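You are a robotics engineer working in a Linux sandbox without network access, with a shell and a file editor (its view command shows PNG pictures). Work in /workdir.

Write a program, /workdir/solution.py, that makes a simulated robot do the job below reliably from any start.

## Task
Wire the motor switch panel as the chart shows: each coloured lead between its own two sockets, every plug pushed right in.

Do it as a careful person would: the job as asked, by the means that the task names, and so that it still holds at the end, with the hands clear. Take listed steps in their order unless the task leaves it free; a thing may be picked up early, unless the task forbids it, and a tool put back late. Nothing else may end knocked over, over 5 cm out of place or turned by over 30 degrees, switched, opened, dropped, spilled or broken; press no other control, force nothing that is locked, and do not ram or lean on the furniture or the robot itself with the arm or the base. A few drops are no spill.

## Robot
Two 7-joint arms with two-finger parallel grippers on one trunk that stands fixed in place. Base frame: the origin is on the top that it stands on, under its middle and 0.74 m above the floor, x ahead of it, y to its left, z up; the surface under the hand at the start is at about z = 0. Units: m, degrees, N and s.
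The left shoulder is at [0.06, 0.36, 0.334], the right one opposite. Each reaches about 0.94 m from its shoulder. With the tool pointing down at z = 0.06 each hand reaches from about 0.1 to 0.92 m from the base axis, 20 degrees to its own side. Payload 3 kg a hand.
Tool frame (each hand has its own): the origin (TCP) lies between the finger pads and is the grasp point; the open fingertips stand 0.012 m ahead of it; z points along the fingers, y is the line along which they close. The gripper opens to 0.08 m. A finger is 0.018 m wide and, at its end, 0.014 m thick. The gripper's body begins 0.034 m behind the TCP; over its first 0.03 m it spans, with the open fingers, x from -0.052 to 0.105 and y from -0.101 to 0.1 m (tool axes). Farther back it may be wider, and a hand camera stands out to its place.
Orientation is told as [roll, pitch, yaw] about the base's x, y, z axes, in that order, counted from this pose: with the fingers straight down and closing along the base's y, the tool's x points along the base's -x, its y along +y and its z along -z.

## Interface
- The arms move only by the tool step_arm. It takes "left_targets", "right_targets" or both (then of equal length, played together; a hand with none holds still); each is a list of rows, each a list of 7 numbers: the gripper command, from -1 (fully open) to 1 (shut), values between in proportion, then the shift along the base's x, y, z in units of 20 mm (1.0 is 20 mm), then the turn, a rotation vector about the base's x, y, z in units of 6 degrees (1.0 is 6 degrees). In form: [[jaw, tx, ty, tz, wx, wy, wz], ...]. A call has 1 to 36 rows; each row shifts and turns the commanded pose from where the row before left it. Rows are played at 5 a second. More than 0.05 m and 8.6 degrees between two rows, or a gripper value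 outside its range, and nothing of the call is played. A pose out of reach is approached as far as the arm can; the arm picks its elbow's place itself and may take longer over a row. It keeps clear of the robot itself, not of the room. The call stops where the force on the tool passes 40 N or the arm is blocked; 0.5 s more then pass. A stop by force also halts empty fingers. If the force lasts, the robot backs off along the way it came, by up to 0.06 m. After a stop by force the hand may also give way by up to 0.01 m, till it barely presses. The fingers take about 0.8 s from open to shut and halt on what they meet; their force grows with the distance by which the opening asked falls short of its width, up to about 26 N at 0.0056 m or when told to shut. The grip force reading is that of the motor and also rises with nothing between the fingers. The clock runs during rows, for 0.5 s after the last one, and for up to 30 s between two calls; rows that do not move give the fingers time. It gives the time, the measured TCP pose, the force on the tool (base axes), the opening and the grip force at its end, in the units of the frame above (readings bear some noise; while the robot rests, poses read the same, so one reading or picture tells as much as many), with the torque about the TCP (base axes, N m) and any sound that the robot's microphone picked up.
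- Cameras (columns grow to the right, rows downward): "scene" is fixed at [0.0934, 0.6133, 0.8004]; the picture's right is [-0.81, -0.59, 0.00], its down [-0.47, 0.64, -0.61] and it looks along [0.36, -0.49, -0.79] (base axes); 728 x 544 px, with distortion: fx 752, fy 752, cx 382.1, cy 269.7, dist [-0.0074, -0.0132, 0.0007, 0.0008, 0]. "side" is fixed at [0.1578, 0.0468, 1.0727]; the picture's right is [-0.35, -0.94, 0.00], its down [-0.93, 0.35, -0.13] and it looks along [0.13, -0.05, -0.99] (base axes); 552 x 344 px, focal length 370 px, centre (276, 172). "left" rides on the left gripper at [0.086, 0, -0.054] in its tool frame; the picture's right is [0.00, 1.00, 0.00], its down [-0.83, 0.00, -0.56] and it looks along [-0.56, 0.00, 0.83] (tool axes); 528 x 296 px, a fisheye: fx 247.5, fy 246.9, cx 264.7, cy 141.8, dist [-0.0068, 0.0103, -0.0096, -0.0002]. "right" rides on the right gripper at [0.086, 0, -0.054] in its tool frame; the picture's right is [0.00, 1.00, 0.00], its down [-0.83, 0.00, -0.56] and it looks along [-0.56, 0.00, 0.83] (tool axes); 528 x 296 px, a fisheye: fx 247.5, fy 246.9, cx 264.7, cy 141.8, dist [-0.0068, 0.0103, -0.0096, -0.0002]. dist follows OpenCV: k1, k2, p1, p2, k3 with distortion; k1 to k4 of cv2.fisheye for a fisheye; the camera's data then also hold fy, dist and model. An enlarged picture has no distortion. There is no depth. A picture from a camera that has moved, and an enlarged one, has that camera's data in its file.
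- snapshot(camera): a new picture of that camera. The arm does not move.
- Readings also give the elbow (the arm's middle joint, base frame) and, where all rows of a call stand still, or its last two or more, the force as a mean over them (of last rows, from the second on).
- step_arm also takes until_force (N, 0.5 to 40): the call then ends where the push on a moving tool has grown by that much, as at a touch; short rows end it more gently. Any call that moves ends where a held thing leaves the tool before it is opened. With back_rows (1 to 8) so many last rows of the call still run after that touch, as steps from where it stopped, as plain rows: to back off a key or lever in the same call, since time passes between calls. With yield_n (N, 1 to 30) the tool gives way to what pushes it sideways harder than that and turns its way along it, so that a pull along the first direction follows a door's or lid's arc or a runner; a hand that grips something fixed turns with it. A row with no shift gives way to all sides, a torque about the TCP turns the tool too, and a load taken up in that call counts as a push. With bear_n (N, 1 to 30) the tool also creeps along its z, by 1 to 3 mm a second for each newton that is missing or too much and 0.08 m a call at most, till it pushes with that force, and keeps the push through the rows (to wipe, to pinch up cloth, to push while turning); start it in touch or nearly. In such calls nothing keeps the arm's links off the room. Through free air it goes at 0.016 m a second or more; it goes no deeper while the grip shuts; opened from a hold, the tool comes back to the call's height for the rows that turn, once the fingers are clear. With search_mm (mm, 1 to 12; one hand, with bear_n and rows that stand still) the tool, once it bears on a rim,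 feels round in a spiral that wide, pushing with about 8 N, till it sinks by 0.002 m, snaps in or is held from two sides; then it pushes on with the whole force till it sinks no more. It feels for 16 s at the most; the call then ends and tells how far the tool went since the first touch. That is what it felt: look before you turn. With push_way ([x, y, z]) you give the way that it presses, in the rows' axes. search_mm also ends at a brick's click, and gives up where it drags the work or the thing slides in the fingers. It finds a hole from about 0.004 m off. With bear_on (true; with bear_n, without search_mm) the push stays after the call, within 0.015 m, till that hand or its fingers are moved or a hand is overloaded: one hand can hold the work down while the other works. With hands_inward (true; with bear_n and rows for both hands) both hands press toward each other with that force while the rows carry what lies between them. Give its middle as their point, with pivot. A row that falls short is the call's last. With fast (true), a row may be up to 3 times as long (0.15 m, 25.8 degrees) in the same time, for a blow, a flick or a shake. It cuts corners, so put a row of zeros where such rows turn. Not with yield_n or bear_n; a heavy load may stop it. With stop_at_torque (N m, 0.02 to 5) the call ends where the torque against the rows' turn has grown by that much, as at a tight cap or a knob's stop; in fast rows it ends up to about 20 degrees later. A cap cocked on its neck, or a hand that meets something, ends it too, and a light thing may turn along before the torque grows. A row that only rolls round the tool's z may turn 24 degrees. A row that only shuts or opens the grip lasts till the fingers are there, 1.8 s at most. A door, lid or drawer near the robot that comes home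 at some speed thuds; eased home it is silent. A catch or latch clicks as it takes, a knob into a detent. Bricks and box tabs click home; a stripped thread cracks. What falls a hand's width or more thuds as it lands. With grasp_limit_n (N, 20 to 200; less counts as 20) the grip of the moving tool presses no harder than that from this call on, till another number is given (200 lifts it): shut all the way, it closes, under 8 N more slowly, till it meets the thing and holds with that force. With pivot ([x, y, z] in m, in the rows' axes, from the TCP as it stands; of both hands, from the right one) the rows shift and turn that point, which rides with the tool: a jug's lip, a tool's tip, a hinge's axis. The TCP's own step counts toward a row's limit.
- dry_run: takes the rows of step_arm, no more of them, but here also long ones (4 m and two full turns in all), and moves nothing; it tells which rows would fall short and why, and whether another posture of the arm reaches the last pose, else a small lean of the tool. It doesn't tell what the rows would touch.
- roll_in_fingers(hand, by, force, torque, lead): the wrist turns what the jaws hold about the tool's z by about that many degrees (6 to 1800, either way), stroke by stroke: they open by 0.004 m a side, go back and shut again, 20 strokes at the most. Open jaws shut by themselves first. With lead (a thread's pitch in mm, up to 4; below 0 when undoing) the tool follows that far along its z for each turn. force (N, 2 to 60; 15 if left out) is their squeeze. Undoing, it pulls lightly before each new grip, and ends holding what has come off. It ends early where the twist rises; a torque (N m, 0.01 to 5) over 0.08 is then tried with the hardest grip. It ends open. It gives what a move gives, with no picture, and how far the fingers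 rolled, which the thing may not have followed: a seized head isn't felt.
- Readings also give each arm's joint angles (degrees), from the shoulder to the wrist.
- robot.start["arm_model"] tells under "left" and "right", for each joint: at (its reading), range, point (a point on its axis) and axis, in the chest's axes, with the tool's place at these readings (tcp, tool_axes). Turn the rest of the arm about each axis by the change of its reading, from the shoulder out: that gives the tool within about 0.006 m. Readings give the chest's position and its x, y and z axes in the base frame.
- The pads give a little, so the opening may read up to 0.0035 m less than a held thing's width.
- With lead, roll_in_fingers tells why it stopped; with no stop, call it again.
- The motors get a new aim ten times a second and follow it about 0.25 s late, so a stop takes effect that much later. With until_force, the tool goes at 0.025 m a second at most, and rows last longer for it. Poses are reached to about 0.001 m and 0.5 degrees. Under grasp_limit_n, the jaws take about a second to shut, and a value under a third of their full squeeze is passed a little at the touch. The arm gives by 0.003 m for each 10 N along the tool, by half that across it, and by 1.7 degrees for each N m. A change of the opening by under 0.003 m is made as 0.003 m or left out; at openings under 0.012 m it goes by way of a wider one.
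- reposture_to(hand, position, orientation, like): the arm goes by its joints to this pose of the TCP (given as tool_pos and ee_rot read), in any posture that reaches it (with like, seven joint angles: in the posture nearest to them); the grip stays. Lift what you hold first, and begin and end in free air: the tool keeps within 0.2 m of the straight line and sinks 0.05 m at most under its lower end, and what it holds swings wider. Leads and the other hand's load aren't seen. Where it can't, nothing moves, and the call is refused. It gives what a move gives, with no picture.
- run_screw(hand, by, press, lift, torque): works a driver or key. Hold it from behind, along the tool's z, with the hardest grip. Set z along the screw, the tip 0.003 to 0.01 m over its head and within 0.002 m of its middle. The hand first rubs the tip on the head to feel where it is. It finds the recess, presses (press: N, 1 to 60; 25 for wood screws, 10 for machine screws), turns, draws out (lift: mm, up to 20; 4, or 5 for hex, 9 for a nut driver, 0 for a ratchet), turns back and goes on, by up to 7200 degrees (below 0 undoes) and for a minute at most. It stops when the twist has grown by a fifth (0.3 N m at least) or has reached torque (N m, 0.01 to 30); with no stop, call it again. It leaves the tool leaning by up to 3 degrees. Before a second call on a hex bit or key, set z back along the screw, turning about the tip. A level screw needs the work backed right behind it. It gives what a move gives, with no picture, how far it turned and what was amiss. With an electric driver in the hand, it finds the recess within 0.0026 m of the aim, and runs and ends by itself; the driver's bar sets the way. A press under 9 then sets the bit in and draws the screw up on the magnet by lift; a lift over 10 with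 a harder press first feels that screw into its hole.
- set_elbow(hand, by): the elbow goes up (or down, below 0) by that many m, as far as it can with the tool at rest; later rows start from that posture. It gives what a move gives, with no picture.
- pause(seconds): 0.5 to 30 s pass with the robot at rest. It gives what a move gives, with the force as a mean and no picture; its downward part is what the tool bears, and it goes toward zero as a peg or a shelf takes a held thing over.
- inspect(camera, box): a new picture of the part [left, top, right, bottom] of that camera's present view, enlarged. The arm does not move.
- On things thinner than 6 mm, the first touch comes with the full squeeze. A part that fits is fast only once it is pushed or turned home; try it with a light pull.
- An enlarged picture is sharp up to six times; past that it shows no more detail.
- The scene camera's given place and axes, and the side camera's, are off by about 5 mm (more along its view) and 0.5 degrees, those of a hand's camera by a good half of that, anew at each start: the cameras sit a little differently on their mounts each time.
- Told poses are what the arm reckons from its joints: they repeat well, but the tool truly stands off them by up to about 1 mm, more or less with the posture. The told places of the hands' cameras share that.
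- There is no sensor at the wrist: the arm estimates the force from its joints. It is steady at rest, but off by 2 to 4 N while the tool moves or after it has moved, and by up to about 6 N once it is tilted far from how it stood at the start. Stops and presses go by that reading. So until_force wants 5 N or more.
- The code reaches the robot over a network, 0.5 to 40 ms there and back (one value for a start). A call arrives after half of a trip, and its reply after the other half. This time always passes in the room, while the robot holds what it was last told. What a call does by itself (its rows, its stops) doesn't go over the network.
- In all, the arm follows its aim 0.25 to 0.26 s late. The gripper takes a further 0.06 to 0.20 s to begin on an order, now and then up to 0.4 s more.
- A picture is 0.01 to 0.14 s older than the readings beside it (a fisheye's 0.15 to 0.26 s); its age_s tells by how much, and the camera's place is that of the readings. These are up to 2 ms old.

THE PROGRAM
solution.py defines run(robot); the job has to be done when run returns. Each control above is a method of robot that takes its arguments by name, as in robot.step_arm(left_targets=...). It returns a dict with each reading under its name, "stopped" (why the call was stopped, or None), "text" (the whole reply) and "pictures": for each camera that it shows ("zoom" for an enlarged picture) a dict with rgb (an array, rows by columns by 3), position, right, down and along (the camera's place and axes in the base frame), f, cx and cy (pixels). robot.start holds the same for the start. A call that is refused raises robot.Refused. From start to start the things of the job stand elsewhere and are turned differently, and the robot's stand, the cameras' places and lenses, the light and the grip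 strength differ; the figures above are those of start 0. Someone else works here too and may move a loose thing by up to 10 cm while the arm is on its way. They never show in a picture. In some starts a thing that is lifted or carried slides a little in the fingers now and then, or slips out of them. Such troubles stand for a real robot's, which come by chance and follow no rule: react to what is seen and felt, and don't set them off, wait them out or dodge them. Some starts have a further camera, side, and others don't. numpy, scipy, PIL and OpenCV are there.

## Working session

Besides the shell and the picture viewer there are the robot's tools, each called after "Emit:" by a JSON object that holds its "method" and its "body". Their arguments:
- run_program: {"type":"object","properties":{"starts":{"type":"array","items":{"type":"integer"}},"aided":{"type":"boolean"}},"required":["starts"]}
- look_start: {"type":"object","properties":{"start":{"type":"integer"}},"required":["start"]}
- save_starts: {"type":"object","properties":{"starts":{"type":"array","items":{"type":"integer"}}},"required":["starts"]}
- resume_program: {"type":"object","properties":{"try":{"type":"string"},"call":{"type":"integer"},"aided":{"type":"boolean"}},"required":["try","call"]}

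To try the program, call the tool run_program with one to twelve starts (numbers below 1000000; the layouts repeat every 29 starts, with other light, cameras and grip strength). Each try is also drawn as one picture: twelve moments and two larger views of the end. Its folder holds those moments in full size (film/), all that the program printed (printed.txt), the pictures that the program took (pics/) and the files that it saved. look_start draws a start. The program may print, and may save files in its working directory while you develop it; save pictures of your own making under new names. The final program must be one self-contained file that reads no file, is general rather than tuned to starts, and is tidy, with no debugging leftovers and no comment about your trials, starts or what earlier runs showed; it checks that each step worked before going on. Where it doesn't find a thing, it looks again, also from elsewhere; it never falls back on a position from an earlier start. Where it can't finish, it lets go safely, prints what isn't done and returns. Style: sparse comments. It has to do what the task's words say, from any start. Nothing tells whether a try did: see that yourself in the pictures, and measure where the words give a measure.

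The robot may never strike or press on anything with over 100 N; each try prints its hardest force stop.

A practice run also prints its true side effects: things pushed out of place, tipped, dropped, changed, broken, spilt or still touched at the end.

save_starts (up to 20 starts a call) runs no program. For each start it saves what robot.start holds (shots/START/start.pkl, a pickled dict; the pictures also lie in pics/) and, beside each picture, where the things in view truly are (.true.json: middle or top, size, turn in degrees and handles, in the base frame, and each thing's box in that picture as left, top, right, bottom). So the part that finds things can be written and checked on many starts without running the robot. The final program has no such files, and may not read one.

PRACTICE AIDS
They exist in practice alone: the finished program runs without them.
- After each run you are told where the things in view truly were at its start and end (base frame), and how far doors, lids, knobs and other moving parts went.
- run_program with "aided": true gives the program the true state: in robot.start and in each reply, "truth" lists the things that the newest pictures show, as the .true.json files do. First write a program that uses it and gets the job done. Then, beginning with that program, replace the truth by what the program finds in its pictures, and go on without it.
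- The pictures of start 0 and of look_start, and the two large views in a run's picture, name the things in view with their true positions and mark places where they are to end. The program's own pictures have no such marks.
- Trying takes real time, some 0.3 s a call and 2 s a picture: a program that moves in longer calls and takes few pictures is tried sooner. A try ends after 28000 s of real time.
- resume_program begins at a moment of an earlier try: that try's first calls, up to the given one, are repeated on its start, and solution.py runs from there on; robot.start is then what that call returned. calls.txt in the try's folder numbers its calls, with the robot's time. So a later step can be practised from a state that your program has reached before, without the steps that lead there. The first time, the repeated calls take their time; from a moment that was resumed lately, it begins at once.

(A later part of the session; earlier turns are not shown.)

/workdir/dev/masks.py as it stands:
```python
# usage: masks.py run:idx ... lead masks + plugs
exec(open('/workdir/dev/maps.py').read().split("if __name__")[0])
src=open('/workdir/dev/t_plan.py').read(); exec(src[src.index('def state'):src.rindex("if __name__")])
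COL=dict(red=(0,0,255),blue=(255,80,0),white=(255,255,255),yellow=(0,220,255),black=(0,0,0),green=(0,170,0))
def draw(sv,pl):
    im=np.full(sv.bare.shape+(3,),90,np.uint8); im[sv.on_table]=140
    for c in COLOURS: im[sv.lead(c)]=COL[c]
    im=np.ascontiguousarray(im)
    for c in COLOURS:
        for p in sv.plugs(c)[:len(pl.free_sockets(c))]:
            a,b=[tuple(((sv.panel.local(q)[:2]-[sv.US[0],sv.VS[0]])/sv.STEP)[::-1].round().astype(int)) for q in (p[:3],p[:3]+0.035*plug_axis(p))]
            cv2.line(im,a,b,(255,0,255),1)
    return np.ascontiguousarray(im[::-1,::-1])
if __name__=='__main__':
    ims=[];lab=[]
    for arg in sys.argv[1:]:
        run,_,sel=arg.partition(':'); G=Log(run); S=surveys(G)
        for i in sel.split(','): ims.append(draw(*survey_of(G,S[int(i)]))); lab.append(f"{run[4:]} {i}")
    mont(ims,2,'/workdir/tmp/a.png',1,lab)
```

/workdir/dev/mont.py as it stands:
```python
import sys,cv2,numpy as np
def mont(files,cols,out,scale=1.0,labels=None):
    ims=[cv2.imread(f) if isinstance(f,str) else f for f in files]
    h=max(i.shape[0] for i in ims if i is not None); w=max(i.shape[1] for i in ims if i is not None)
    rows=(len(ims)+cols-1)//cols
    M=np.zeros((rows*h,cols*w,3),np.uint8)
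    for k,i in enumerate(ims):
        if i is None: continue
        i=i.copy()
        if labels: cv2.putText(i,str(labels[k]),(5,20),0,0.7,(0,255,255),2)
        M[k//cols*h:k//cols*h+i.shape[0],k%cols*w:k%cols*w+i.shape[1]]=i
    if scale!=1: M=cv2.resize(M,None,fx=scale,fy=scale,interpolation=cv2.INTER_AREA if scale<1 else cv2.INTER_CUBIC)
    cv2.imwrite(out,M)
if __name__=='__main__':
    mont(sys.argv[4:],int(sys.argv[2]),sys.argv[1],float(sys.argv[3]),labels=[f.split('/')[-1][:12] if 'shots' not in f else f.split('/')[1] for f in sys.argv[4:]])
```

```bash
cd /workdir; cat src/e_leads.py src/f_survey.py
```

```text
def colour_maps(view, table, ignore):
    """For each lead colour, and for the bare table, a picture that is 1 on it and 0 elsewhere."""
    ratio = cv2.GaussianBlur(view.rgb, (0, 0), 0.5) / table
    grey = ratio.mean(2)
    plain = (np.ptp(ratio, axis=2) < 0.16 * grey) & ~ignore
    light = np.ones_like(grey)
    for tolerance, sigma in ((0.55, 6), (0.22, 3)):
        weight = (plain & (np.abs(np.log(grey / light + 1e-3)) < tolerance)).astype(np.float32)
        level, share = (cv2.resize(cv2.GaussianBlur(cv2.resize(image, None, None, 0.25, 0.25, cv2.INTER_AREA),
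                                                    (0, 0), sigma), grey.shape[::-1])
                        for image in (weight * grey, weight))
        light = (level + 0.01 * light) / (share + 0.01)
    red, green, blue = np.moveaxis(ratio / light[..., None], -1, 0)
    top, low = np.maximum(np.maximum(red, green), blue), np.minimum(np.minimum(red, green), blue)
    tint = np.maximum(np.abs(green - 0.6 * red - 0.4 * blue) - 0.035, 0.4 * (top - low - 0.24))
    maps = {"red": (red - np.maximum(green, blue)) / (0.4 * red + 0.1),
            "blue": np.minimum((blue - green) / (0.35 * blue + 0.15), (1.2 - red) / 0.5),
            "white": np.minimum(np.minimum((blue - 1.05) / 0.55, (red - 0.7) / 0.4), (green - 0.9) / 0.45),
            "yellow": (np.minimum(red, 2.2 * green - 1.1 * red) - blue) / (0.45 * green + 0.15),
            "black": (0.82 - red + np.minimum(blue - red, 0.15) - 5 * np.maximum(tint, 0)) / 0.5,
            "green": np.minimum(green - red, 0.6 * (green - red) + green - blue) / (0.4 * green + 0.12),
            "bare": 1.0 * ((top - low < 0.2) & (low > 0.6) & (top < 1.3))}
    return {colour: np.where(ignore, 0, np.clip(image, 0, 1)).astype(np.float32) for colour, image in maps.items()}


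def outline_table():
    """Rows of station, radius, angle round the axis (0 is the side) and outward lean along the axis."""
    rows = [(s, BARREL, a, 0) for s in np.linspace(-0.015, 0.008, 6) for a in (0, np.pi)]
    rows += [(FRONT - 0.0002, BARREL - 0.0001, a, 1) for a in np.radians([35, 48, 60, 120, 132, 145])]
    rows += [(REAR + 0.0007, BARREL - 0.0002, a, 1) for a in np.radians([-25, -38, -142, -155])]
    rows += [(s, r, a, 0) for s, r in ((-0.0235, 0.0031), (-0.0255, 0.0028)) for a in (0, np.pi)]
    return np.array(rows).T


def arc(station, radius, start, stop, count):
    return np.array([(station, radius, a, 1) for a in np.radians(np.linspace(start, stop, count))]).T


OUTLINE = outline_table()
FLANKS = OUTLINE[:, OUTLINE[0] < FRONT - 0.001]
FRONT_RIM = arc(FRONT, BARREL, 30, 150, 12)
REAR_GLEAM = arc(REAR + 0.00135, BARREL - 0.001, 55, 125, 8)
PIN_END = np.array([(TIP - 0.0015, 0.0017, a, 0) for a in (0, np.pi)]).T


def plug_axis(poses):
    """Pin direction of poses (x, y, z, yaw, rise)."""
    yaw, rise = poses[..., 3], poses[..., 4]
    return np.stack([np.cos(yaw) * np.cos(rise), np.sin(yaw) * np.cos(rise), np.sin(rise)], -1)


def plug_outline(view, poses, table=OUTLINE):
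    """Points on the outline of plugs as the view sees them, and the outward directions there."""
    station, radius, angle, lean = table[..., None]
    axis = plug_axis(poses)[:, None]
    middle = poses[:, None, :3] + station * axis
    ray = middle - view.origin
    ray /= np.linalg.norm(ray, axis=-1, keepdims=True)
    side = np.cross(axis, ray)
    side /= np.linalg.norm(side, axis=-1, keepdims=True) + 1e-9
    ahead, rim = np.cross(ray, side), np.cross(side, axis)
    squash = (rim * ahead).sum(-1, keepdims=True)
    points = middle + radius * (np.cos(angle) * side + np.sin(angle) * np.sign(squash) * rim)
    outward = np.cos(angle) * (1 - lean + lean * (np.abs(squash) + 0.15)) * side + np.sin(angle) * ahead
    return points, outward / np.linalg.norm(outward, axis=-1, keepdims=True)


def plug_score(view, image, poses, margin):
    """About 1 where a plug of the image's colour has that pose."""
    points, outward = plug_outline(view, poses)
    edges = view.sample(image, points - margin * outward) - view.sample(image, points + margin * outward)
    axis = plug_axis(poses)[:, None]
    side = np.cross(UP, axis)

    def level(stations, offset=0.0):
        return view.sample(image, poses[:, None, :3] + np.array(stations)[:, None] * axis + offset * side)

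    def thread(stations):
        return np.max([level(stations, offset) for offset in (-0.003, 0, 0.003)], 0).mean(1)

    body = level([-0.022, -0.014, -0.006, 0.002, 0.007]).mean(1)
    return 0.6 * edges.mean(1) + 0.25 * body + 0.15 * (thread([-0.033, -0.039]) - thread([0.031, 0.035]))


def girth(view, image, pose):
    """About 1 where the image's colour is as wide as a plug's barrel there, much less on a cable."""
    points, outward = plug_outline(view, pose[None], OUTLINE[:, :12])
    return view.sample(image, points - 0.002 * outward).reshape(-1, 2).min(1).mean()


def outline_reader(view, margin):
    """Returns a function that reads the picture's log colours at offsets from the outlines of plugs."""
    image = np.log(cv2.GaussianBlur(view.rgb, (0, 0), 0.6 * margin * view.focal[0] / 0.1) + 12)

    def across(poses, table, offsets):
        points, outward = plug_outline(view, poses, table)
        return [view.sample(image, points + offset * outward) for offset in offsets]
    return across


def fit_held_plug(view, expected):
    """Pose of the plug between the pads, from an enlarged picture, and how well its outline shows."""
    basis = np.zeros((4, 5))
    basis[:, :3] = [unit(expected[3]), unit(expected[3] + np.pi / 2), UP, -0.5 * GRIP_AT * UP]
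    basis[3, 4] = 1
    weight = np.where((FLANKS[3] == 0) & (FLANKS[0] > -0.012), 0.3, 1.0)
    ray = (expected[:3] - view.origin) / np.linalg.norm(expected[:3] - view.origin)

    def scorer(margin):
        across = outline_reader(view, margin)

        def score(changes):
            poses = expected + changes @ basis
            flanks = np.linalg.norm(np.subtract(*across(poses, FLANKS, (-margin, margin))), axis=-1)
            front = np.subtract(*across(poses, FRONT_RIM, (-margin, margin))).reshape(len(poses), 2, -1, 3)
            front = np.linalg.norm(front.mean(2), axis=-1).min(1)
            inner, ridge, outer = across(poses, REAR_GLEAM, (-0.0007, 0, 0.0007))
            gleam = (ridge - 0.35 * inner - 0.65 * outer).mean((1, 2))
            gold = (np.subtract(*across(poses, PIN_END, (-0.001, 0.0012))) @ [1, 0, -1]).min(1).clip(0)
            pin_shows = np.clip((np.arccos(plug_axis(poses) @ ray) - 0.5) / 0.12, 0, 1)
            doubt = np.log1p((changes / [0.004, 0.001, 0.001, 0.07]) ** 2) @ [0.02, 0.01, 0.04, 0.01]
            return (0.4 * np.tanh(flanks / 0.35) @ weight / weight.sum() + 0.3 * front / (front + 0.1)
                    + 0.3 * np.tanh(gleam / 0.25) + 0.2 * pin_shows * (np.tanh(gold / 0.25) - 0.4)
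                    - doubt - 1.5 * changes[:, 3] ** 2)
        return score

    change, _ = search(scorer(0.0005), np.zeros(4), [0.012, 0.0008, 0.005, 0.35], [17, 3, 21, 23], rounds=1)
    change, score = search(scorer(0.0003), change, [0.002, 0.0007, 0.001, 0.05], [9, 7, 9, 9], rounds=2)
    return expected + change @ basis, score


def find_seated_plug(view, image, panel, v):
    """Pose of a plug of the image's colour in the socket at v, and its score."""
    return search(lambda poses: plug_score(view, image, poses, 0.0013), panel.pose(-0.005 - FRONT, v, SOCKET_Z),
                  [0.008, 0.003, 0, 0, 0], [17, 7, 1, 1, 1], rounds=2)


def fit_seated_plug(view, rough):
    """The same pose, exactly, from an enlarged picture."""
    across = outline_reader(view, 0.0002)

    def score(poses):
        return np.tanh(np.linalg.norm(np.subtract(*across(poses, FLANKS, (-0.0005, 0.0005))), axis=-1) / 0.5).mean(1)

    return search(score, rough, [0.007, 0.002, 0, 0, 0], [57, 17, 1, 1, 1], rounds=2)[0]


def shortfalls(depths):
    """By how much plugs stand proud of the line of their deepest neighbours, where they do."""
    vs, values = SOCKETS[list(depths)], np.array(list(depths.values()))
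    if len(depths) < 4:
        gaps = TIP - FRONT - 0.002 - values
    else:
        tilted = [values - slope * vs for slope in np.linspace(-0.012, 0.012, 49)]
        gaps = min((line.max() - line for line in tilted), key=sum)
    return {socket: gap for socket, gap in zip(depths, gaps) if gap > 0.0011}


def box(xs, ys, zs):
    return lattice(*[np.linspace(a, b, 7) for a, b in (xs, ys, zs)]).reshape(-1, 3)


# The gripper's body, the box at its front and its camera, in tool axes.
HAND_BODY = np.concatenate([lattice([-0.02, 0, 0.02], np.linspace(-0.1, 0.1, 21), [-0.034, -0.06]).reshape(-1, 3),
                            box((-0.052, -0.027), (-0.047, 0.047), (-0.044, -0.07)),
                            box((0.07, 0.09), (-0.025, 0.025), (-0.047, -0.08)),
                            box((0.09, 0.105), (-0.025, 0.025), (-0.06, -0.08))])


def shadow(view, solids):
    """Mask of the picture's parts that these clouds of points cover."""
    mask = np.zeros(view.rgb.shape[:2], np.uint8)
    for points in solids:
        points = points[(points - view.origin) @ view.axes[2] > 0.005]
        if len(points):
            cv2.fillConvexPoly(mask, cv2.convexHull(view.project(points).round().astype(np.int32)), 1)
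    return mask > 0


class Survey:
    """What lies on the table, on a grid in the panel's frame."""
    STEP = 0.002
    US, VS = np.arange(-0.33, 0.15, STEP), np.arange(-0.68, 0.68, STEP)

    def __init__(self, panel, views, hidden):
        """hidden lists solids that are not to be taken for leads."""
        self.panel, self.views, self.maps = panel, views, []
        self.grid = lattice(self.US, self.VS, [0.004])[:, :, 0]
        spots, ranges = panel.place(self.grid), []
        for view in views:
            unlit = ndimage.binary_opening(view.rgb.max(2) < 14, iterations=2)
            ignore = shadow(view, hidden) | ndimage.binary_dilation(unlit, iterations=5)
            seen = view.sample(1 - ignore.astype(np.float32), spots) > 0.5
            table = np.median(view.sample(view.rgb, spots[seen & (spots[..., 0] > 0.16)]), 0)
            self.maps.append(colour_maps(view, table, ignore))
            ranges.append(np.linalg.norm(spots - view.origin, axis=-1) + 10 * ~seen)
        self.source = np.argmin(ranges, 0)
        self.ink = {name: np.choose(self.source, [view.sample(maps[name], spots)
                                                  for view, maps in zip(views, self.maps)])
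                    for name in self.maps[0]}
        self.bare = self.ink.pop("bare")
        self.on_table = (cv2.blur(self.bare, (27, 27)) > 0.3) & (spots[..., 0] > 0.125)
        self.on_table &= ~self.zone((0, 1), (-PANEL_HALF, PANEL_HALF))
        self.found, self.parking = {}, {}

    def at(self, layer, points):
        cells = (self.panel.local(points)[..., :2] - [self.US[0], self.VS[0]]) / self.STEP
        return ndimage.map_coordinates(layer, np.moveaxis(cells, -1, 0), order=1)

    def zone(self, us, vs):
        u, v = self.grid[..., 0], self.grid[..., 1]
        return (u > min(us)) & (u < max(us)) & (v > min(vs)) & (v < max(vs))

    def lead(self, colour):
        """Mask of a lead, without specks and thin dark seams of the table."""
        mask = (self.ink[colour] > 0.5) & self.on_table
        labels, count = ndimage.label(mask, np.ones((3, 3)))
        body = cv2.blur(self.ink[colour], (3, 3)) > 0.55
        return np.r_[False, ndimage.sum(body, labels, np.arange(count) + 1) >= 12][labels]

    def plugs(self, colour):
        """Poses (x, y, z, yaw, rise) of a lead's loose plugs, the clearest first."""
        if colour not in self.found:
            plugs = self.found[colour] = []
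            for _, pose in sorted(self.plug_candidates(colour), key=first, reverse=True):
                taken = [p[:3] + s * plug_axis(p) for p in plugs for s in np.arange(-0.04, 0.02, 0.004)]
                if all(np.linalg.norm(pose[:3] - 0.004 * plug_axis(pose) - t) > 0.009 for t in taken):
                    plugs.append(pose)
        return self.found[colour]

    def plug_candidates(self, colour):
        thick = cv2.GaussianBlur(self.ink[colour], (0, 0), 2.2) * self.on_table
        for _ in range(7):
            cell = np.unravel_index(thick.argmax(), thick.shape)
            if thick[cell] < 0.45:
                break
            view, image = self.views[self.source[cell]], self.maps[self.source[cell]][colour]
            x, y, _ = spot = self.panel.place(self.grid[cell])
            margin = max(0.0013, 1.5 * np.linalg.norm(spot - view.origin) / view.focal[0])

            def fit(poses):
                return plug_score(view, image, poses, margin)

            pose, _ = search(fit, [x, y, BARREL, 0, 0], [0.012, 0.012, 0, np.pi, 0], [9, 9, 1, 29, 1], rounds=1)
            pose, score = search(fit, pose, [0.004, 0.004, 0, 0.2, 0], [9, 9, 1, 9, 1], rounds=2)
            if score > 0.55 and girth(view, image, pose) > 0.5:
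                yield score, pose
            thick[np.linalg.norm(self.grid - self.grid[cell], axis=-1) < 0.013] = 0

    def loose_lead(self, colour):
        """Mask of a lead that lies on the table, without marks of its colour far from its plugs."""
        ends = [self.panel.local(pose[:3]) for pose in self.plugs(colour)[:2]]
        if len(ends) < 2:
            return self.lead(colour)
        return self.lead(colour) & (sum(np.linalg.norm(self.grid - end, axis=-1) for end in ends) < 0.4)

    def cable_spots(self, colour):
        """Stretches of free cable behind the plugs, as poses of a plug that would be gripped there."""
        ink = self.ink[colour] * self.lead(colour)
        thick = cv2.GaussianBlur(ink, (0, 0), 2.2)
        ends, spots = self.panel.place(self.grid[thick > 0.85 * thick.max()]), self.panel.place(self.grid[ink > 0.7])
        if not len(spots):
            return []
        yaws = np.linspace(-np.pi, np.pi, 36, endpoint=False)
        along = np.array([unit(yaw) for yaw in yaws])[:, None]
        line = spots[:, None, None] + np.linspace(-0.012, 0.012, 7)[:, None] * along
        aside = 0.007 * np.cross(UP, along)
        ridge = (self.at(ink, line) - self.at(ink, line + aside) - self.at(ink, line - aside)).mean(-1)
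        found = []
        for i in np.argsort(-ridge.max(1)):
            to_end = min(ends - spots[i], key=np.linalg.norm)
            yaw = yaws[np.argmax(ridge[i] + 0.01 * np.sign(along[:, 0] @ to_end))]
            middle = spots[i] - GRIP_AT * unit(yaw)
            if ridge[i].max() > 0.5 and 0.022 < np.linalg.norm(to_end) < 0.09:
                if all(np.linalg.norm(middle[:2] - pose[:2]) > 0.015 for pose in found):
                    found.append(np.r_[middle[:2], BARREL, yaw, 0])
        return found

    def cover(self, upper, lower):
        """How clearly one lead lies across another: it interrupts the other's colour."""
        below, spanned = self.ink[lower], 0.0
        for angle in np.linspace(0, np.pi, 8, endpoint=False):
            shift = 3 * unit(angle)[:2]
            ends = [cv2.warpAffine(below, np.c_[np.eye(2), side * shift], below.shape[::-1]) for side in (-1, 1)]
            spanned = np.maximum(spanned, np.minimum(*ends))
        return float((np.maximum(spanned - below - 0.2, 0) * self.ink[upper] * self.loose_lead(upper)).sum())


def board_solids(panel):
    return [panel.place(box((-0.012, PANEL_DEPTH), (v, v + PANEL_HALF / 3), (0, 0.014)))
            for v in np.linspace(-PANEL_HALF, PANEL_HALF, 6, endpoint=False)]


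def housing_solids(panel, filled):
    """The housings on the board and the plugs in them, as clouds of points."""
    solids = [box((-0.002, PANEL_DEPTH), (v, v + 0.1), (0, 0.085)) for v in np.arange(-0.3, 0.25, 0.1)]
    solids += [box((0.02, PANEL_DEPTH), (v, v + 0.1), (0.08, 0.1)) for v in np.arange(-0.2, 0.25, 0.1)]
    solids += [box((0.02, PANEL_DEPTH), (-0.3, -0.19), (0.08, 0.13))]
    solids += [box((-0.04, 0), (v - 0.009, v + 0.009), (0.041, 0.059)) for v in SOCKETS[list(filled)]]
    return [panel.place(points) for points in solids]


def finger_solids(position, axes, opening):
    inner = opening / 2 - 0.002
    parts = [box((-0.011, 0.011), (side * inner, side * (inner + reach)), zs)
             for side in (-1, 1) for reach, zs in ((0.018, (-0.008, 0.012)), (0.031, (-0.035, -0.006)))]
    parts += [box((-0.02, 0.02), (y, y + 0.05), (-0.04, -0.03)) for y in (-0.1, -0.05, 0.0, 0.05)]
    return [position + points @ axes.T for points in parts]
```

```bash
cd /workdir; cat src/g_arms.py; cat dev/story.py; cat dev/build.sh; python3 dev/story.py 027_start37 027_start21
```

```text
def wrist_places(hand, poses):
    """Distances of the wrist from the arm's own shoulder and from the other shoulder's axis, and its bend."""
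    yaw, pitch = poses[..., 3], poses[..., 4]
    tool = -np.stack([np.sin(pitch) * np.cos(yaw), np.sin(pitch) * np.sin(yaw), np.cos(pitch)], -1)
    own, far = (poses[..., :3] - 0.207 * tool - SHOULDER * [1, side * SIDES[hand], 1] for side in (1, -1))
    along, across = (own * tool).sum(-1), np.linalg.norm(np.cross(own, tool), axis=-1) - 0.088
    spans = np.hypot(along, across)
    opening = np.arccos(np.clip((spans ** 2 + FOREARM ** 2 - UPPER_ARM ** 2) / (2 * spans * FOREARM), -1, 1))
    return spans, np.linalg.norm(far[..., :2], axis=-1), np.arctan2(across, along) - opening - 0.2


def strain(hand, path):
    """Zero in the middle of the arm's reach, 3 at its limits, infinite past them."""
    poses = np.linspace(path[:-1], path[1:], 5)
    spans, gaps, bends = wrist_places(hand, poses)
    excess = max(0.0, (0.28 - spans.min()) / 0.055, (spans.max() - 0.65) / 0.05, (0.245 - gaps.min()) / 0.04)
    twist = np.maximum(0.42 - spans, 0) * (3 + 14 * np.maximum(np.abs(poses[..., 3]) - 0.5, 0))
    return 2 * excess ** 2 + twist.max() + 4 * max(0.0, 0.25 - bends.min()) if excess < 1.25 else np.inf


def eased(hand, pose):
    """The pose, leant just enough to be well within the arm's reach."""
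    leant = pose + np.outer(np.outer(np.arange(0, 0.56, 0.05), [1, -1]), [0, 0, 0, 0, 1])
    leant = leant[np.abs(leant[:, 4]) <= max(0.36, abs(pose[4]))]
    spans, gaps, _ = wrist_places(hand, leant)
    return leant[np.argmin(np.maximum(np.abs(spans - 0.47), 0.22) + np.maximum(0.24 - gaps, 0))]


class Arms:
    """Moves the hands through poses (x, y, z, yaw, pitch) and takes their pictures."""

    def __init__(self, robot):
        self.robot, self.state, self.sounds = robot, robot.start, set()
        self.opening = dict.fromkeys(HANDS, 0.08)
        self.mount = dict.fromkeys(HANDS, np.zeros((2, 3)))
        self.aim, self.aim_axes = dict.fromkeys(HANDS, np.zeros(5)), {}
        for hand in HANDS:
            self.take_up(hand)

    def frame(self, hand):
        roll, pitch, yaw = np.radians(self.state[hand + "_ee_rot"])
        return np.array(self.state[hand + "_tool_pos"]), attitude(yaw, pitch, roll)

    def width(self, hand):
        return self.state[hand + "_gripper_width"]

    def force(self, hand):
        return np.array(self.state[hand + "_force"])

    def lag(self, hand):
        """From where the hand is to where it is aimed."""
        return self.aim[hand][:3] - self.frame(hand)[0]

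    def shifted(self, hand, shift):
        return self.aim[hand] + np.r_[shift, 0, 0]

    def take_up(self, hand):
        """Makes the measured pose the one that the next rows start from."""
        position, self.aim_axes[hand] = self.frame(hand)
        _, pitch, yaw = np.radians(self.state[hand + "_ee_rot"])
        self.aim[hand] = np.r_[position, self.aim[hand][3] + wrap(yaw - self.aim[hand][3]), pitch]

    def rows(self, paths, step, turn, settle=0, smooth=1):
        """Rows for step_arm. smooth spreads each change of speed, also at the end of a call, over that many rows."""
        tracks = {}
        for hand, path in paths.items():
            poses, jaw = [self.aim[hand]], 1 - self.opening[hand] / 0.04
            for goal in path:
                change = goal - poses[-1]
                count = int(max(np.linalg.norm(change[:3]) / step, np.linalg.norm(change[3:]) / turn)) + 1
                poses += list(np.linspace(poses[-1], goal, count + 1)[1:])
            repeats = np.ones(len(poses), int)
            repeats[::CALL_ROWS + 1 - smooth] = repeats[-1] = smooth
            poses = np.lib.stride_tricks.sliding_window_view(np.repeat(poses, repeats, 0), smooth, 0).mean(-1)
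            axes = [self.aim_axes[hand]] + [attitude(*pose[3:]) for pose in poses[1:]]
            spins = [Rotation.from_matrix(b @ a.T).as_rotvec(degrees=True) for a, b in zip(axes, axes[1:])]
            tracks[hand] = [np.r_[jaw, shift[:3] / 0.02, spin / 6].tolist()
                            for shift, spin in zip(np.diff(poses, axis=0), spins)], [jaw] + [0.0] * 6
        length, rows = max(len(track) for track, _ in tracks.values()), {}
        for hand, (track, rest) in tracks.items():
            # A hand that goes toward the other one lets that one leave first.
            wait = (length - len(track)) * (SIDES[hand] * sum(row[2] for row in track) < 0)
            rows[hand + "_targets"] = [rest] * wait + track + [rest] * (length - len(track) - wait + settle)
        return rows

    def can_reach(self, paths):
        try:
            return "every row is in reach" in self.robot.dry_run(**self.rows(paths, 0.2, 1.0))["text"]
        except self.robot.Refused:
            return False

    def order(self, control, **arguments):
        """Calls a control that moves the arms; returns why it was refused or cut short, or None."""
        try:
            self.state = control(**arguments)
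        except self.robot.Refused as refusal:
            return str(refusal)
        self.sounds.update(sound for sound in ("snap", "pop") if sound in str(self.state.get("heard")))
        return self.state["stopped"] or ("out of reach" if "out of reach" in self.state["text"] else None)

    def play(self, paths, step=0.045, settle=0, smooth=1, **options):
        """Returns why the motion was stopped, or None."""
        rows = self.rows(paths, step, 0.11, settle, smooth)
        for start in range(0, max(map(len, rows.values())), CALL_ROWS):
            part = {key: track[start:start + CALL_ROWS] for key, track in rows.items()}
            stopped = self.order(self.robot.step_arm, **part, **options)
            if stopped:
                for hand in paths:
                    self.take_up(hand)
                return stopped
        for hand, path in paths.items():
            if len(path):
                self.aim[hand], self.aim_axes[hand] = path[-1], attitude(*path[-1][3:])
        return None

    def move(self, paths, **options):
        """A motion that is to meet nothing on its way."""
        stopped = self.play(paths, **options)
        astray = {hand: path[-1:] for hand, path in paths.items()
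                  if np.linalg.norm(self.lag(hand)) > 0.004 and np.linalg.norm(self.force(hand)) < 9}
        for hand in astray:
            self.take_up(hand)
        if astray:
            stopped = self.play(astray, settle=2)
        if stopped:
            raise Trouble(f"a motion was stopped: {stopped}")
        if max(np.linalg.norm(self.lag(hand)) for hand in paths) > 0.008:
            raise Trouble("a hand fell short")

    def is_twisted(self, hand):
        joints = self.state[hand + "_joint angles"]
        return max(abs(joints[2]), abs(joints[4])) > 45

    def reposture(self, hand, pose):
        """Goes to the pose in an easy posture; only in free air."""
        self.order(self.robot.reposture_to, hand=hand, position=pose[:3].tolist(),
                   orientation=np.degrees([0, pose[4], wrap(pose[3])]).tolist(), like=EASY_POSTURE)
        self.aim[hand] = pose
        self.take_up(hand)

    def grip(self, hand, opening):
        self.opening[hand] = opening
        self.play({hand: []}, settle=1)

    def view(self, hand, box=None):
        if box is None:
            picture = self.robot.snapshot(camera=hand)["pictures"][hand]
        else:
            picture = self.robot.inspect(camera=hand, box=box)["pictures"]["zoom"]
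        return View(picture, *self.mount[hand] @ self.frame(hand)[1].T)

    def fingers(self, hand):
        return finger_solids(*self.frame(hand), self.width(hand))


exec(open('/workdir/dev/ld.py').read())
for r in sys.argv[1:]: print('==',r); Log(r).story()
#!/bin/bash
cd /workdir; cat src/*.py dev/shim.py $@ > solution.py; python3 -c "import ast;ast.parse(open('solution.py').read())" && wc -l solution.py
== 027_start37
#15 t=20 yellow park right plug [-141.  180.] 5 hand 5 0.0 goal [  71. -590.] side 1 cost 8.0
     # 17 trouble {'text': 'the fingers met something beside the yellow lead'}
#24 t=37 yellow park right plug [-142.  224.] 3 hand 3 0.0 goal [  71. -530.] side -1 cost 4.1
#41 t=73 green park left plug [-64. 183.] 11 hand 11 0.0 goal [ 71. 620.] side -1 cost 10.1
#57 t=105 blue -> 7 left plug [-79. -92.] 13 hand 13 0.0 goal  side 1 cost 0.4
#76 t=129 blue -> 1 right plug [-124.  118.] 12 hand 12 0.0 goal  side -1 cost 0.2
#95 t=157 yellow -> 6 right plug [  57. -590.] -6 hand -6 0.0 goal  side 1 cost 0.6
#116 t=194 yellow -> 5 left plug [-36.  23.] 13 hand 1 -0.25 goal  side -1 cost 3.7
     #121 fit d=[ 2.8  0.1 -0.5] rise -12.3 q 0.66 ring [ 0.6 -0.5] 0.56 err [ 3.37 -0.4  -2.16] tilt 78 yaw 5
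#136 t=224 white -> 4 right plug [  8. 357.] 8 hand -9 -0.25 goal  side 1 cost 6.1
     #143 fit d=[-1.8 -0.1  0.1] rise -3.9 q 0.57 ring [0.8 0.4] 0.56 
     # 147 STOP/heard stopped in row 5 (right hand): it sank and bears again, or is held from two sides; the com None
       search 7.3  F [3.1, 1.1, 0.2] w 0.0106
       push 17.8 False F [-18.0, -2.8, -0.2] w 0.0101
#162 t=268 white -> 3 right plug [-44. 133.] 20 hand 3 -0.13 goal  side -1 cost 3.0
#181 t=295 red -> 0 left plug [ -65. -188.] 22 hand 22 0.0 goal  side 1 cost 3.2
#202 t=332 red -> 2 right plug [-45. 337.] 29 hand 6 -0.25 goal  side -1 cost 3.1
#221 t=361 black -> 8 left plug [ -70. -295.] -40 hand -23 -0.25 goal  side -1 cost 10.1
     #229 fit d=[-11.2   0.1  -0. ] rise -1.4 q 0.78 ring [ 0.7 -0.9] 0.54 err [-2.12 -0.19  0.18] tilt 87 yaw 181
#240 t=393 black -> 8 left seated [ -10. -121.] 0 hand 0 0.0 goal  side -1 cost 14.2
     # 245 STOP/heard None pop
#260 t=428 black -> 10 left seated [ -10. -121.] 0 hand 0 -0.25 goal  side -1 cost 16.8
     # 265 STOP/heard None pop
#280 t=464 black -> 10 left seated [ -10. -223.] 0 hand 0 -0.25 goal  side -1 cost 16.8
     # 285 STOP/heard None pop
     # 293 STOP/heard stopped in row 5 (left hand): it sank and bears again, or is held from two sides; the comm None
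       search 9.0  F [-1.7, -0.6, -0.5] w 0.0101
#301 t=504 black -> 10 left seated [ -10. -223.] 0 hand 0 -0.25 goal  side -1 cost 19.8
     # 306 STOP/heard None pop
#320 t=540 black -> 8 left seated [ -10. -223.] 0 hand 0 -0.25 goal  side -1 cost 21.1
     # 325 STOP/heard None pop
#340 t=575 black -> 8 left seated [ -10. -121.] 0 hand 0 0.0 goal  side -1 cost 20.2
     # 345 STOP/heard None pop
#360 t=610 black -> 8 left seated [ -10. -121.] 0 hand 0 0.0 goal  side -1 cost 23.2
     # 365 STOP/heard None pop
#380 t=644 black -> 10 left seated [ -10. -121.] 0 hand 0 -0.25 goal  side -1 cost 25.8
     # 385 STOP/heard None pop
#400 t=680 black -> 10 left seated [ -10. -223.] 0 hand 0 -0.25 goal  side -1 cost 25.8
     # 405 STOP/heard None pop
#420 t=716 black -> 10 left seated [ -10. -223.] 0 hand 0 -0.25 goal  side -1 cost 28.8
     # 425 STOP/heard None pop
#440 t=752 black -> 8 left seated [ -10. -223.] 0 hand 0 -0.25 goal  side -1 cost 30.1
     # 445 STOP/heard None pop
#461 t=788 black -> 8 left seated [ -10. -121.] 0 hand 0 0.0 goal  side -1 cost 29.2
     # 466 STOP/heard None pop
     # 474 STOP/heard stopped in row 5 (left hand): it sank and bears again, or is held from two sides; the comm None
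       search 11.4  F [-1.9, -1.0, 0.3] w 0.0101
#482 t=827 black -> 8 left seated [ -10. -121.] 0 hand 0 0.0 goal  side -1 cost 32.2
     # 487 STOP/heard None pop
     # 507 STOP/heard None pop
#518 t=893 black -> 10 right plug [  71. -526.] -27 hand -27 -0.25 goal  side -1 cost 27.9
#521 t=899 black -> 10 right plug [  70. -523.] -27 hand -27 -0.25 goal  side -1 cost 27.6
     # 523 trouble {'text': 'the fingers met something beside the black lead'}
#531 t=915 black -> 10 right plug [  71. -545.] 8 hand 8 -0.25 goal  side 1 cost 29.5
#554 t=959 black park left plug [ -74. -118.] 44 hand 39 -0.13 goal [ -82. -173.] side -1 cost 10.9
#568 t=979 black park left plug [ -46. -141.] 22 hand 5 -0.25 goal [ -83. -153.] side -1 cost 15.6
#582 t=999 black park left plug [ -60. -133.] 31 hand 9 0.0 goal [ -99. -153.] side -1 cost 19.7
#596 t=1020 black park left plug [ -81. -131.] 40 hand 35 -0.13 goal [ -82. -173.] side -1 cost 23.0
#610 t=1041 black -> 8 left plug [ -50. -144.] 19 hand 7 -0.13 goal  side -1 cost 25.6
       push 12.9 False F [-27.5, 6.4, 5.1] w 0.0101
#633 t=1072 green -> 11 left plug [ 78. 620.] -5 hand -5 -0.25 goal  side -1 cost 5.6
       push 11.7 False F [-21.9, 7.5, 1.2] w 0.0103
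#660 t=1120 green -> 9 left plug [ -48. -342.] -23 hand -6 -0.25 goal  side 1 cost 5.1
== 027_start21
#15 t=19 yellow park right plug [-69. 229.] 18 hand 18 0.0 goal [  71. -590.] side 1 cost 2.2
#32 t=55 green park left plug [-104.  175.] 8 hand 8 0.2 goal [ 73. 620.] side -1 cost 10.7
#48 t=87 blue -> 7 left plug [ -71. -124.] -6 hand -6 0.0 goal  side 1 cost 1.1
#66 t=112 blue -> 1 right plug [-47.  92.] -6 hand -6 -0.25 goal  side -1 cost 1.5
#85 t=140 yellow -> 6 right plug [  80. -591.] 7 hand 7 0.0 goal  side 1 cost 0.6
#108 t=183 yellow -> 5 left plug [-51.  29.] 26 hand 3 0.0 goal  side -1 cost 3.1
#127 t=210 white -> 4 right plug [-17. 382.] 36 hand 1 -0.13 goal  side 1 cost 5.2
     #134 fit d=[6.8 0.6 2.4] rise 7.8 q 0.54 ring [0.5 0.6] 0.50 
       search 6.9  F [-8.6, -3.1, 1.5] w 0.0106
       push 31.4 False F [-4.7, -2.0, 2.8] w 0.0103
     # 142 trouble {'text': 'the white lead is not between the pads'}
     # 144 STOP/heard stopped in row 2 (right hand): the force on the tool passed its limit at 40 N (the reading None
#151 t=267 white -> 4 left plug [-27.  62.] 4 hand -2 -0.32 goal  side 1 cost 6.2
     #158 fit d=[-1.8 -0.1 -2. ] rise -15.5 q 0.50 ring [0.1 0.1] 0.58 
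       search 1.7  F [-8.7, 2.2, -1.6] w 0.0102
     #166 fit d=[ 0.  -0.4 -0.2] rise -6.1 q 0.57 ring [ 0.  -0.1] 0.58 
       search 2.8  F [-7.1, 2.1, -0.9] w 0.0102
     # 173 trouble {'text': 'the white plug did not go home'}
#193 t=355 white -> 4 right plug [-90.  57.] -10 hand -10 0.0 goal  side 1 cost 8.7
     #201 fit d=[-1.5  0.6  0.1] rise -5.3 q 0.52 ring [0.5 0.5] 0.46 
#215 t=391 white -> 3 right plug [-64. 108.] 8 hand 8 0.0 goal  side -1 cost 0.1
#233 t=417 red -> 0 left plug [ -68. -221.] -6 hand -6 0.0 goal  side 1 cost 3.2
#254 t=454 red -> 2 right plug [-45. 338.] 26 hand 9 -0.25 goal  side -1 cost 3.6
#273 t=482 black -> 8 left plug [ -63. -300.] -33 hand -33 -0.25 goal  side -1 cost 1.8
#294 t=517 black -> 10 left plug [ -44. -195.] -24 hand -7 -0.25 goal  side 1 cost 3.6
#313 t=544 green -> 11 left plug [ 80. 620.] -6 hand -6 -0.25 goal  side -1 cost 5.5
     #321 fit d=[ 1.   0.4 -0. ] rise -2.6 q 0.73 ring [ 0.4 -0.4] 0.53 err [ 0.66  0.23 -0.15] tilt 87 yaw 0
       push 11.7 False F [-25.3, 8.9, 0.5] w 0.0103
#340 t=593 green -> 9 left plug [ -50. -343.] -26 hand -9 -0.25 goal  side 1 cost 4.7
```

```bash
cd /workdir; cat dev/sv.py; cat dev/opt.py; cat dev/ld.py; python3 dev/sv.py 027_start37:221,240,260,280
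```

```text
# usage: sv.py run:callno ... : the survey before that call, as picture and masks
exec(open('/workdir/dev/masks.py').read().rsplit("if __name__",1)[0])
def survey_before(G,n): return [s for s in surveys(G) if s[0][3]['n']<n and s[0][4]['left_tool_pos'][2]>0.25][-1]
if __name__=='__main__':
    ims=[];lab=[]
    for arg in sys.argv[1:]:
        run,_,sel=arg.partition(':'); G=Log(run)
        for n in sel.split(','):
            s=survey_before(G,int(n)); ims+=[rect(G,*s,res=0.002,u=(0.2,-0.33),v=0.68),draw(*survey_of(G,s))]; lab+=[f"{run[4:]} {n}",""]
    mont(ims,2,'/workdir/tmp/a.png',1,lab)
# usage: opt.py run:callno[:colour[:park]] : the planner's options on the survey before that call
exec(open('/workdir/dev/sv.py').read().rsplit("if __name__",1)[0])
for arg in sys.argv[1:]:
    run,n,*rest=arg.split(':'); G=Log(run); sv,pl=survey_of(G,survey_before(G,int(n))); t=time.time()
    ag=[(rest[0],len(rest)>1)] if rest else pl.agenda(sv)
    M=sorted([o for o in pl.moves(sv,*ag[0]) if o[0]<np.inf],key=first); print(arg,sorted(pl.filled),ag[:2],len(M),f'{time.time()-t:.1f}s')
    print('   holds',[(round(float(c),1),h.kind,G.uvz(h.pose)[:2].round().tolist(),round(np.degrees(h.pose[3])),h.side,h.run_in) for c,h in pl.holds(sv,ag[0][0])][:8])
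    seen=set()
    for c,m in M:
        key=(m.hand,m.hold.kind,tuple(m.hold.pose),m.hold.run_in,m.socket)
        if key in seen or len(seen)>=8: continue
        seen.add(key); print('  ',round(c,1),m.hand,m.hold.kind,G.uvz(m.hold.pose)[:2],'in',m.hold.run_in,'side',m.hold.side,'yaw',round(np.degrees(m.grasp[3])),'pitch',m.grasp[4],'->',m.socket,G.uvz(m.goal)[:2])
import sys,glob,pickle,time; sys.path.insert(0,'/workdir/dev')
from mont import mont
DEBUG=[]
exec(''.join(open(f).read() for f in sorted(glob.glob('/workdir/src/*.py'))))
np.set_printoptions(precision=2,suppress=True,linewidth=170)
def rot(rpy): return attitude(*np.radians(rpy)[::-1])
S9=(0,4,5,7,8,16,19,24,25,26,27,28)
def save(f,rgb): cv2.imwrite(f,np.ascontiguousarray(np.clip(rgb,0,255).astype(np.uint8)[...,::-1]) if rgb.ndim==3 else np.clip(rgb,0,255).astype(np.uint8))
def bgr(rgb): return np.ascontiguousarray(np.clip(rgb,0,255).astype(np.uint8)[...,::-1])
def load9(s):
    L=pickle.load(open(f'/workdir/runs/009_start{s}/log.pkl','rb')); off={}
    def tool(k,h): st=L[k][1]['state']; return np.array(st[h+'_tool_pos']),rot(st[h+'_ee_rot'])
    for k,h in enumerate(HANDS): off[h]=mount_error(View(L[k][1]['pictures'][h]),*tool(k,h))
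    def view(k):
        h=list(L[k][1]['pictures'])[0]; return View(L[k][1]['pictures'][h],tool(k,h)[1]@off[h][0],tool(k,h)[1]@off[h][1])
    return L,view,tool,off
class Log:
    def __init__(s,run):
        s.L=pickle.load(open(f'/workdir/runs/{run}/log.pkl','rb')); s.job=s.L[-1][2]; s.panel=Panel(*s.job['panel']); s.pics=[]; st=None
        for i,(name,k,d) in enumerate(s.L):
            if name in('step_arm','pause','reposture_to'): st=d
            if name in('snapshot','inspect'): s.pics.append((i,name,k['camera'],d,st))
    def frame(s,st,h): return np.array(st[h+'_tool_pos']),rot(st[h+'_ee_rot'])
    def view(s,p):
        i,name,h,d,st=p; pic=dict(list(d['pictures'].values())[0]); pic['rgb']=cv2.imdecode(pic['jpg'],1)
        return View(pic,*s.job['mount'][h]@s.frame(st,h)[1].T)
    def uvz(s,p): return (s.panel.local(np.array(p[:3]))*1000).round(1)
    def truth(s,d,col): return [f"{s.uvz(t['centre']).round(0)}y{t['yaw']+90:.0f}t{t['tilt']}" for t in d.get('truth',[]) if t['name']==col+' plug']
    def story(s,verbose=False):
        col=None; last=None; prev=None
        for i,(name,k,d) in enumerate(s.L):
            if name!='note' and name!='job': last=d
            if name=='step_arm': st=d
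            if name=='step_arm' and (d['stopped'] and 'until_force' not in k or d.get('heard') not in (None,'snap')): print('     #',d['n'],'STOP/heard',str(d['stopped'])[:90],d.get('heard'))
            if name=='note':
                if k=='plan':
                    col=d['colour']; hand=d['hand']
                    nxt=next((e[1] for e in s.L[i+1:] if e[0]=='note'),None); again=prev=='plan'
                    if nxt!='plan' or again and 0: print(f"#{last['n']} t={st['time_s']:.0f}",col,'park' if d['park'] else f"-> {d['socket']}",hand,d.get('kind'),s.uvz(d['plug'])[:2].round(0),round(np.degrees(d['plug'][3])),'hand',round(np.degrees(d['grasp'][3])),d['grasp'][4],'goal',s.uvz(d['goal'])[:2].round(0) if d['park'] else '','side',d.get('side'),'cost',round(float(d.get('cost',0)),1))
                    elif again: print(f"#{last['n']} t={st['time_s']:.0f}",col,'park' if d['park'] else f"-> {d['socket']}",hand,d.get('kind'),s.uvz(d['plug'])[:2].round(0),round(np.degrees(d['plug'][3])),'hand',round(np.degrees(d['grasp'][3])),d['grasp'][4],'goal',s.uvz(d['goal'])[:2].round(0) if d['park'] else '','side',d.get('side'),'cost',round(float(d.get('cost',0)),1))
                elif k=='fit':
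                    p,ax=d['frame']; e=(d['plug'][:3]-p-ax@d['held'][0])*1000
                    T=[t for t in last.get('truth',[]) if t['name']==col+' plug']; tr=''
                    if T: t=min(T,key=lambda t:np.linalg.norm(t['centre']-d['plug'][:3])); tr=f"err {(d['plug'][:3]-t['centre'])*1000} tilt {t['tilt']} yaw {t['yaw']+90:.0f}"
                    if verbose or abs(d['plug'][4])>0.04 or d['quality']<0.55 or d['clarity']<0.15 or abs(e[0])>5: print(f"     #{last['n']} fit d={e.round(1)} rise {np.degrees(d['plug'][4]):.1f} q {d['quality']:.2f} ring {(s.uvz(d['ring'])-[0,SOCKETS[d['socket']]*1000,50])[1:].round(1)} {d['clarity']:.2f}",tr)
                elif k=='near':
                    if verbose: print('     near',s.uvz(d['plug']),round(np.degrees(d['plug'][3])),'grasp',s.uvz(d['grasp']),round(np.degrees(d['grasp'][3])))
                elif k in('enter','push','search'): (verbose or k=='search' or k=='push' and not d['snapped']) and print('      ',k,round(d['depth']*1000,1),d.get('snapped',''),'F',st[hand+'_force'],'w',st[hand+'_gripper_width'])
                elif k=='seat': print(f"       seat {d['socket']} {d['score']:.2f} rough {s.uvz(d['rough'])[0]+26:.1f} depth {(d['depth'] or 0)*1000:.2f}") if verbose else None
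                else: print('     #',last and last['n'],k,d)
                prev=k if not(k=='plan' and prev=='plan') else None
```

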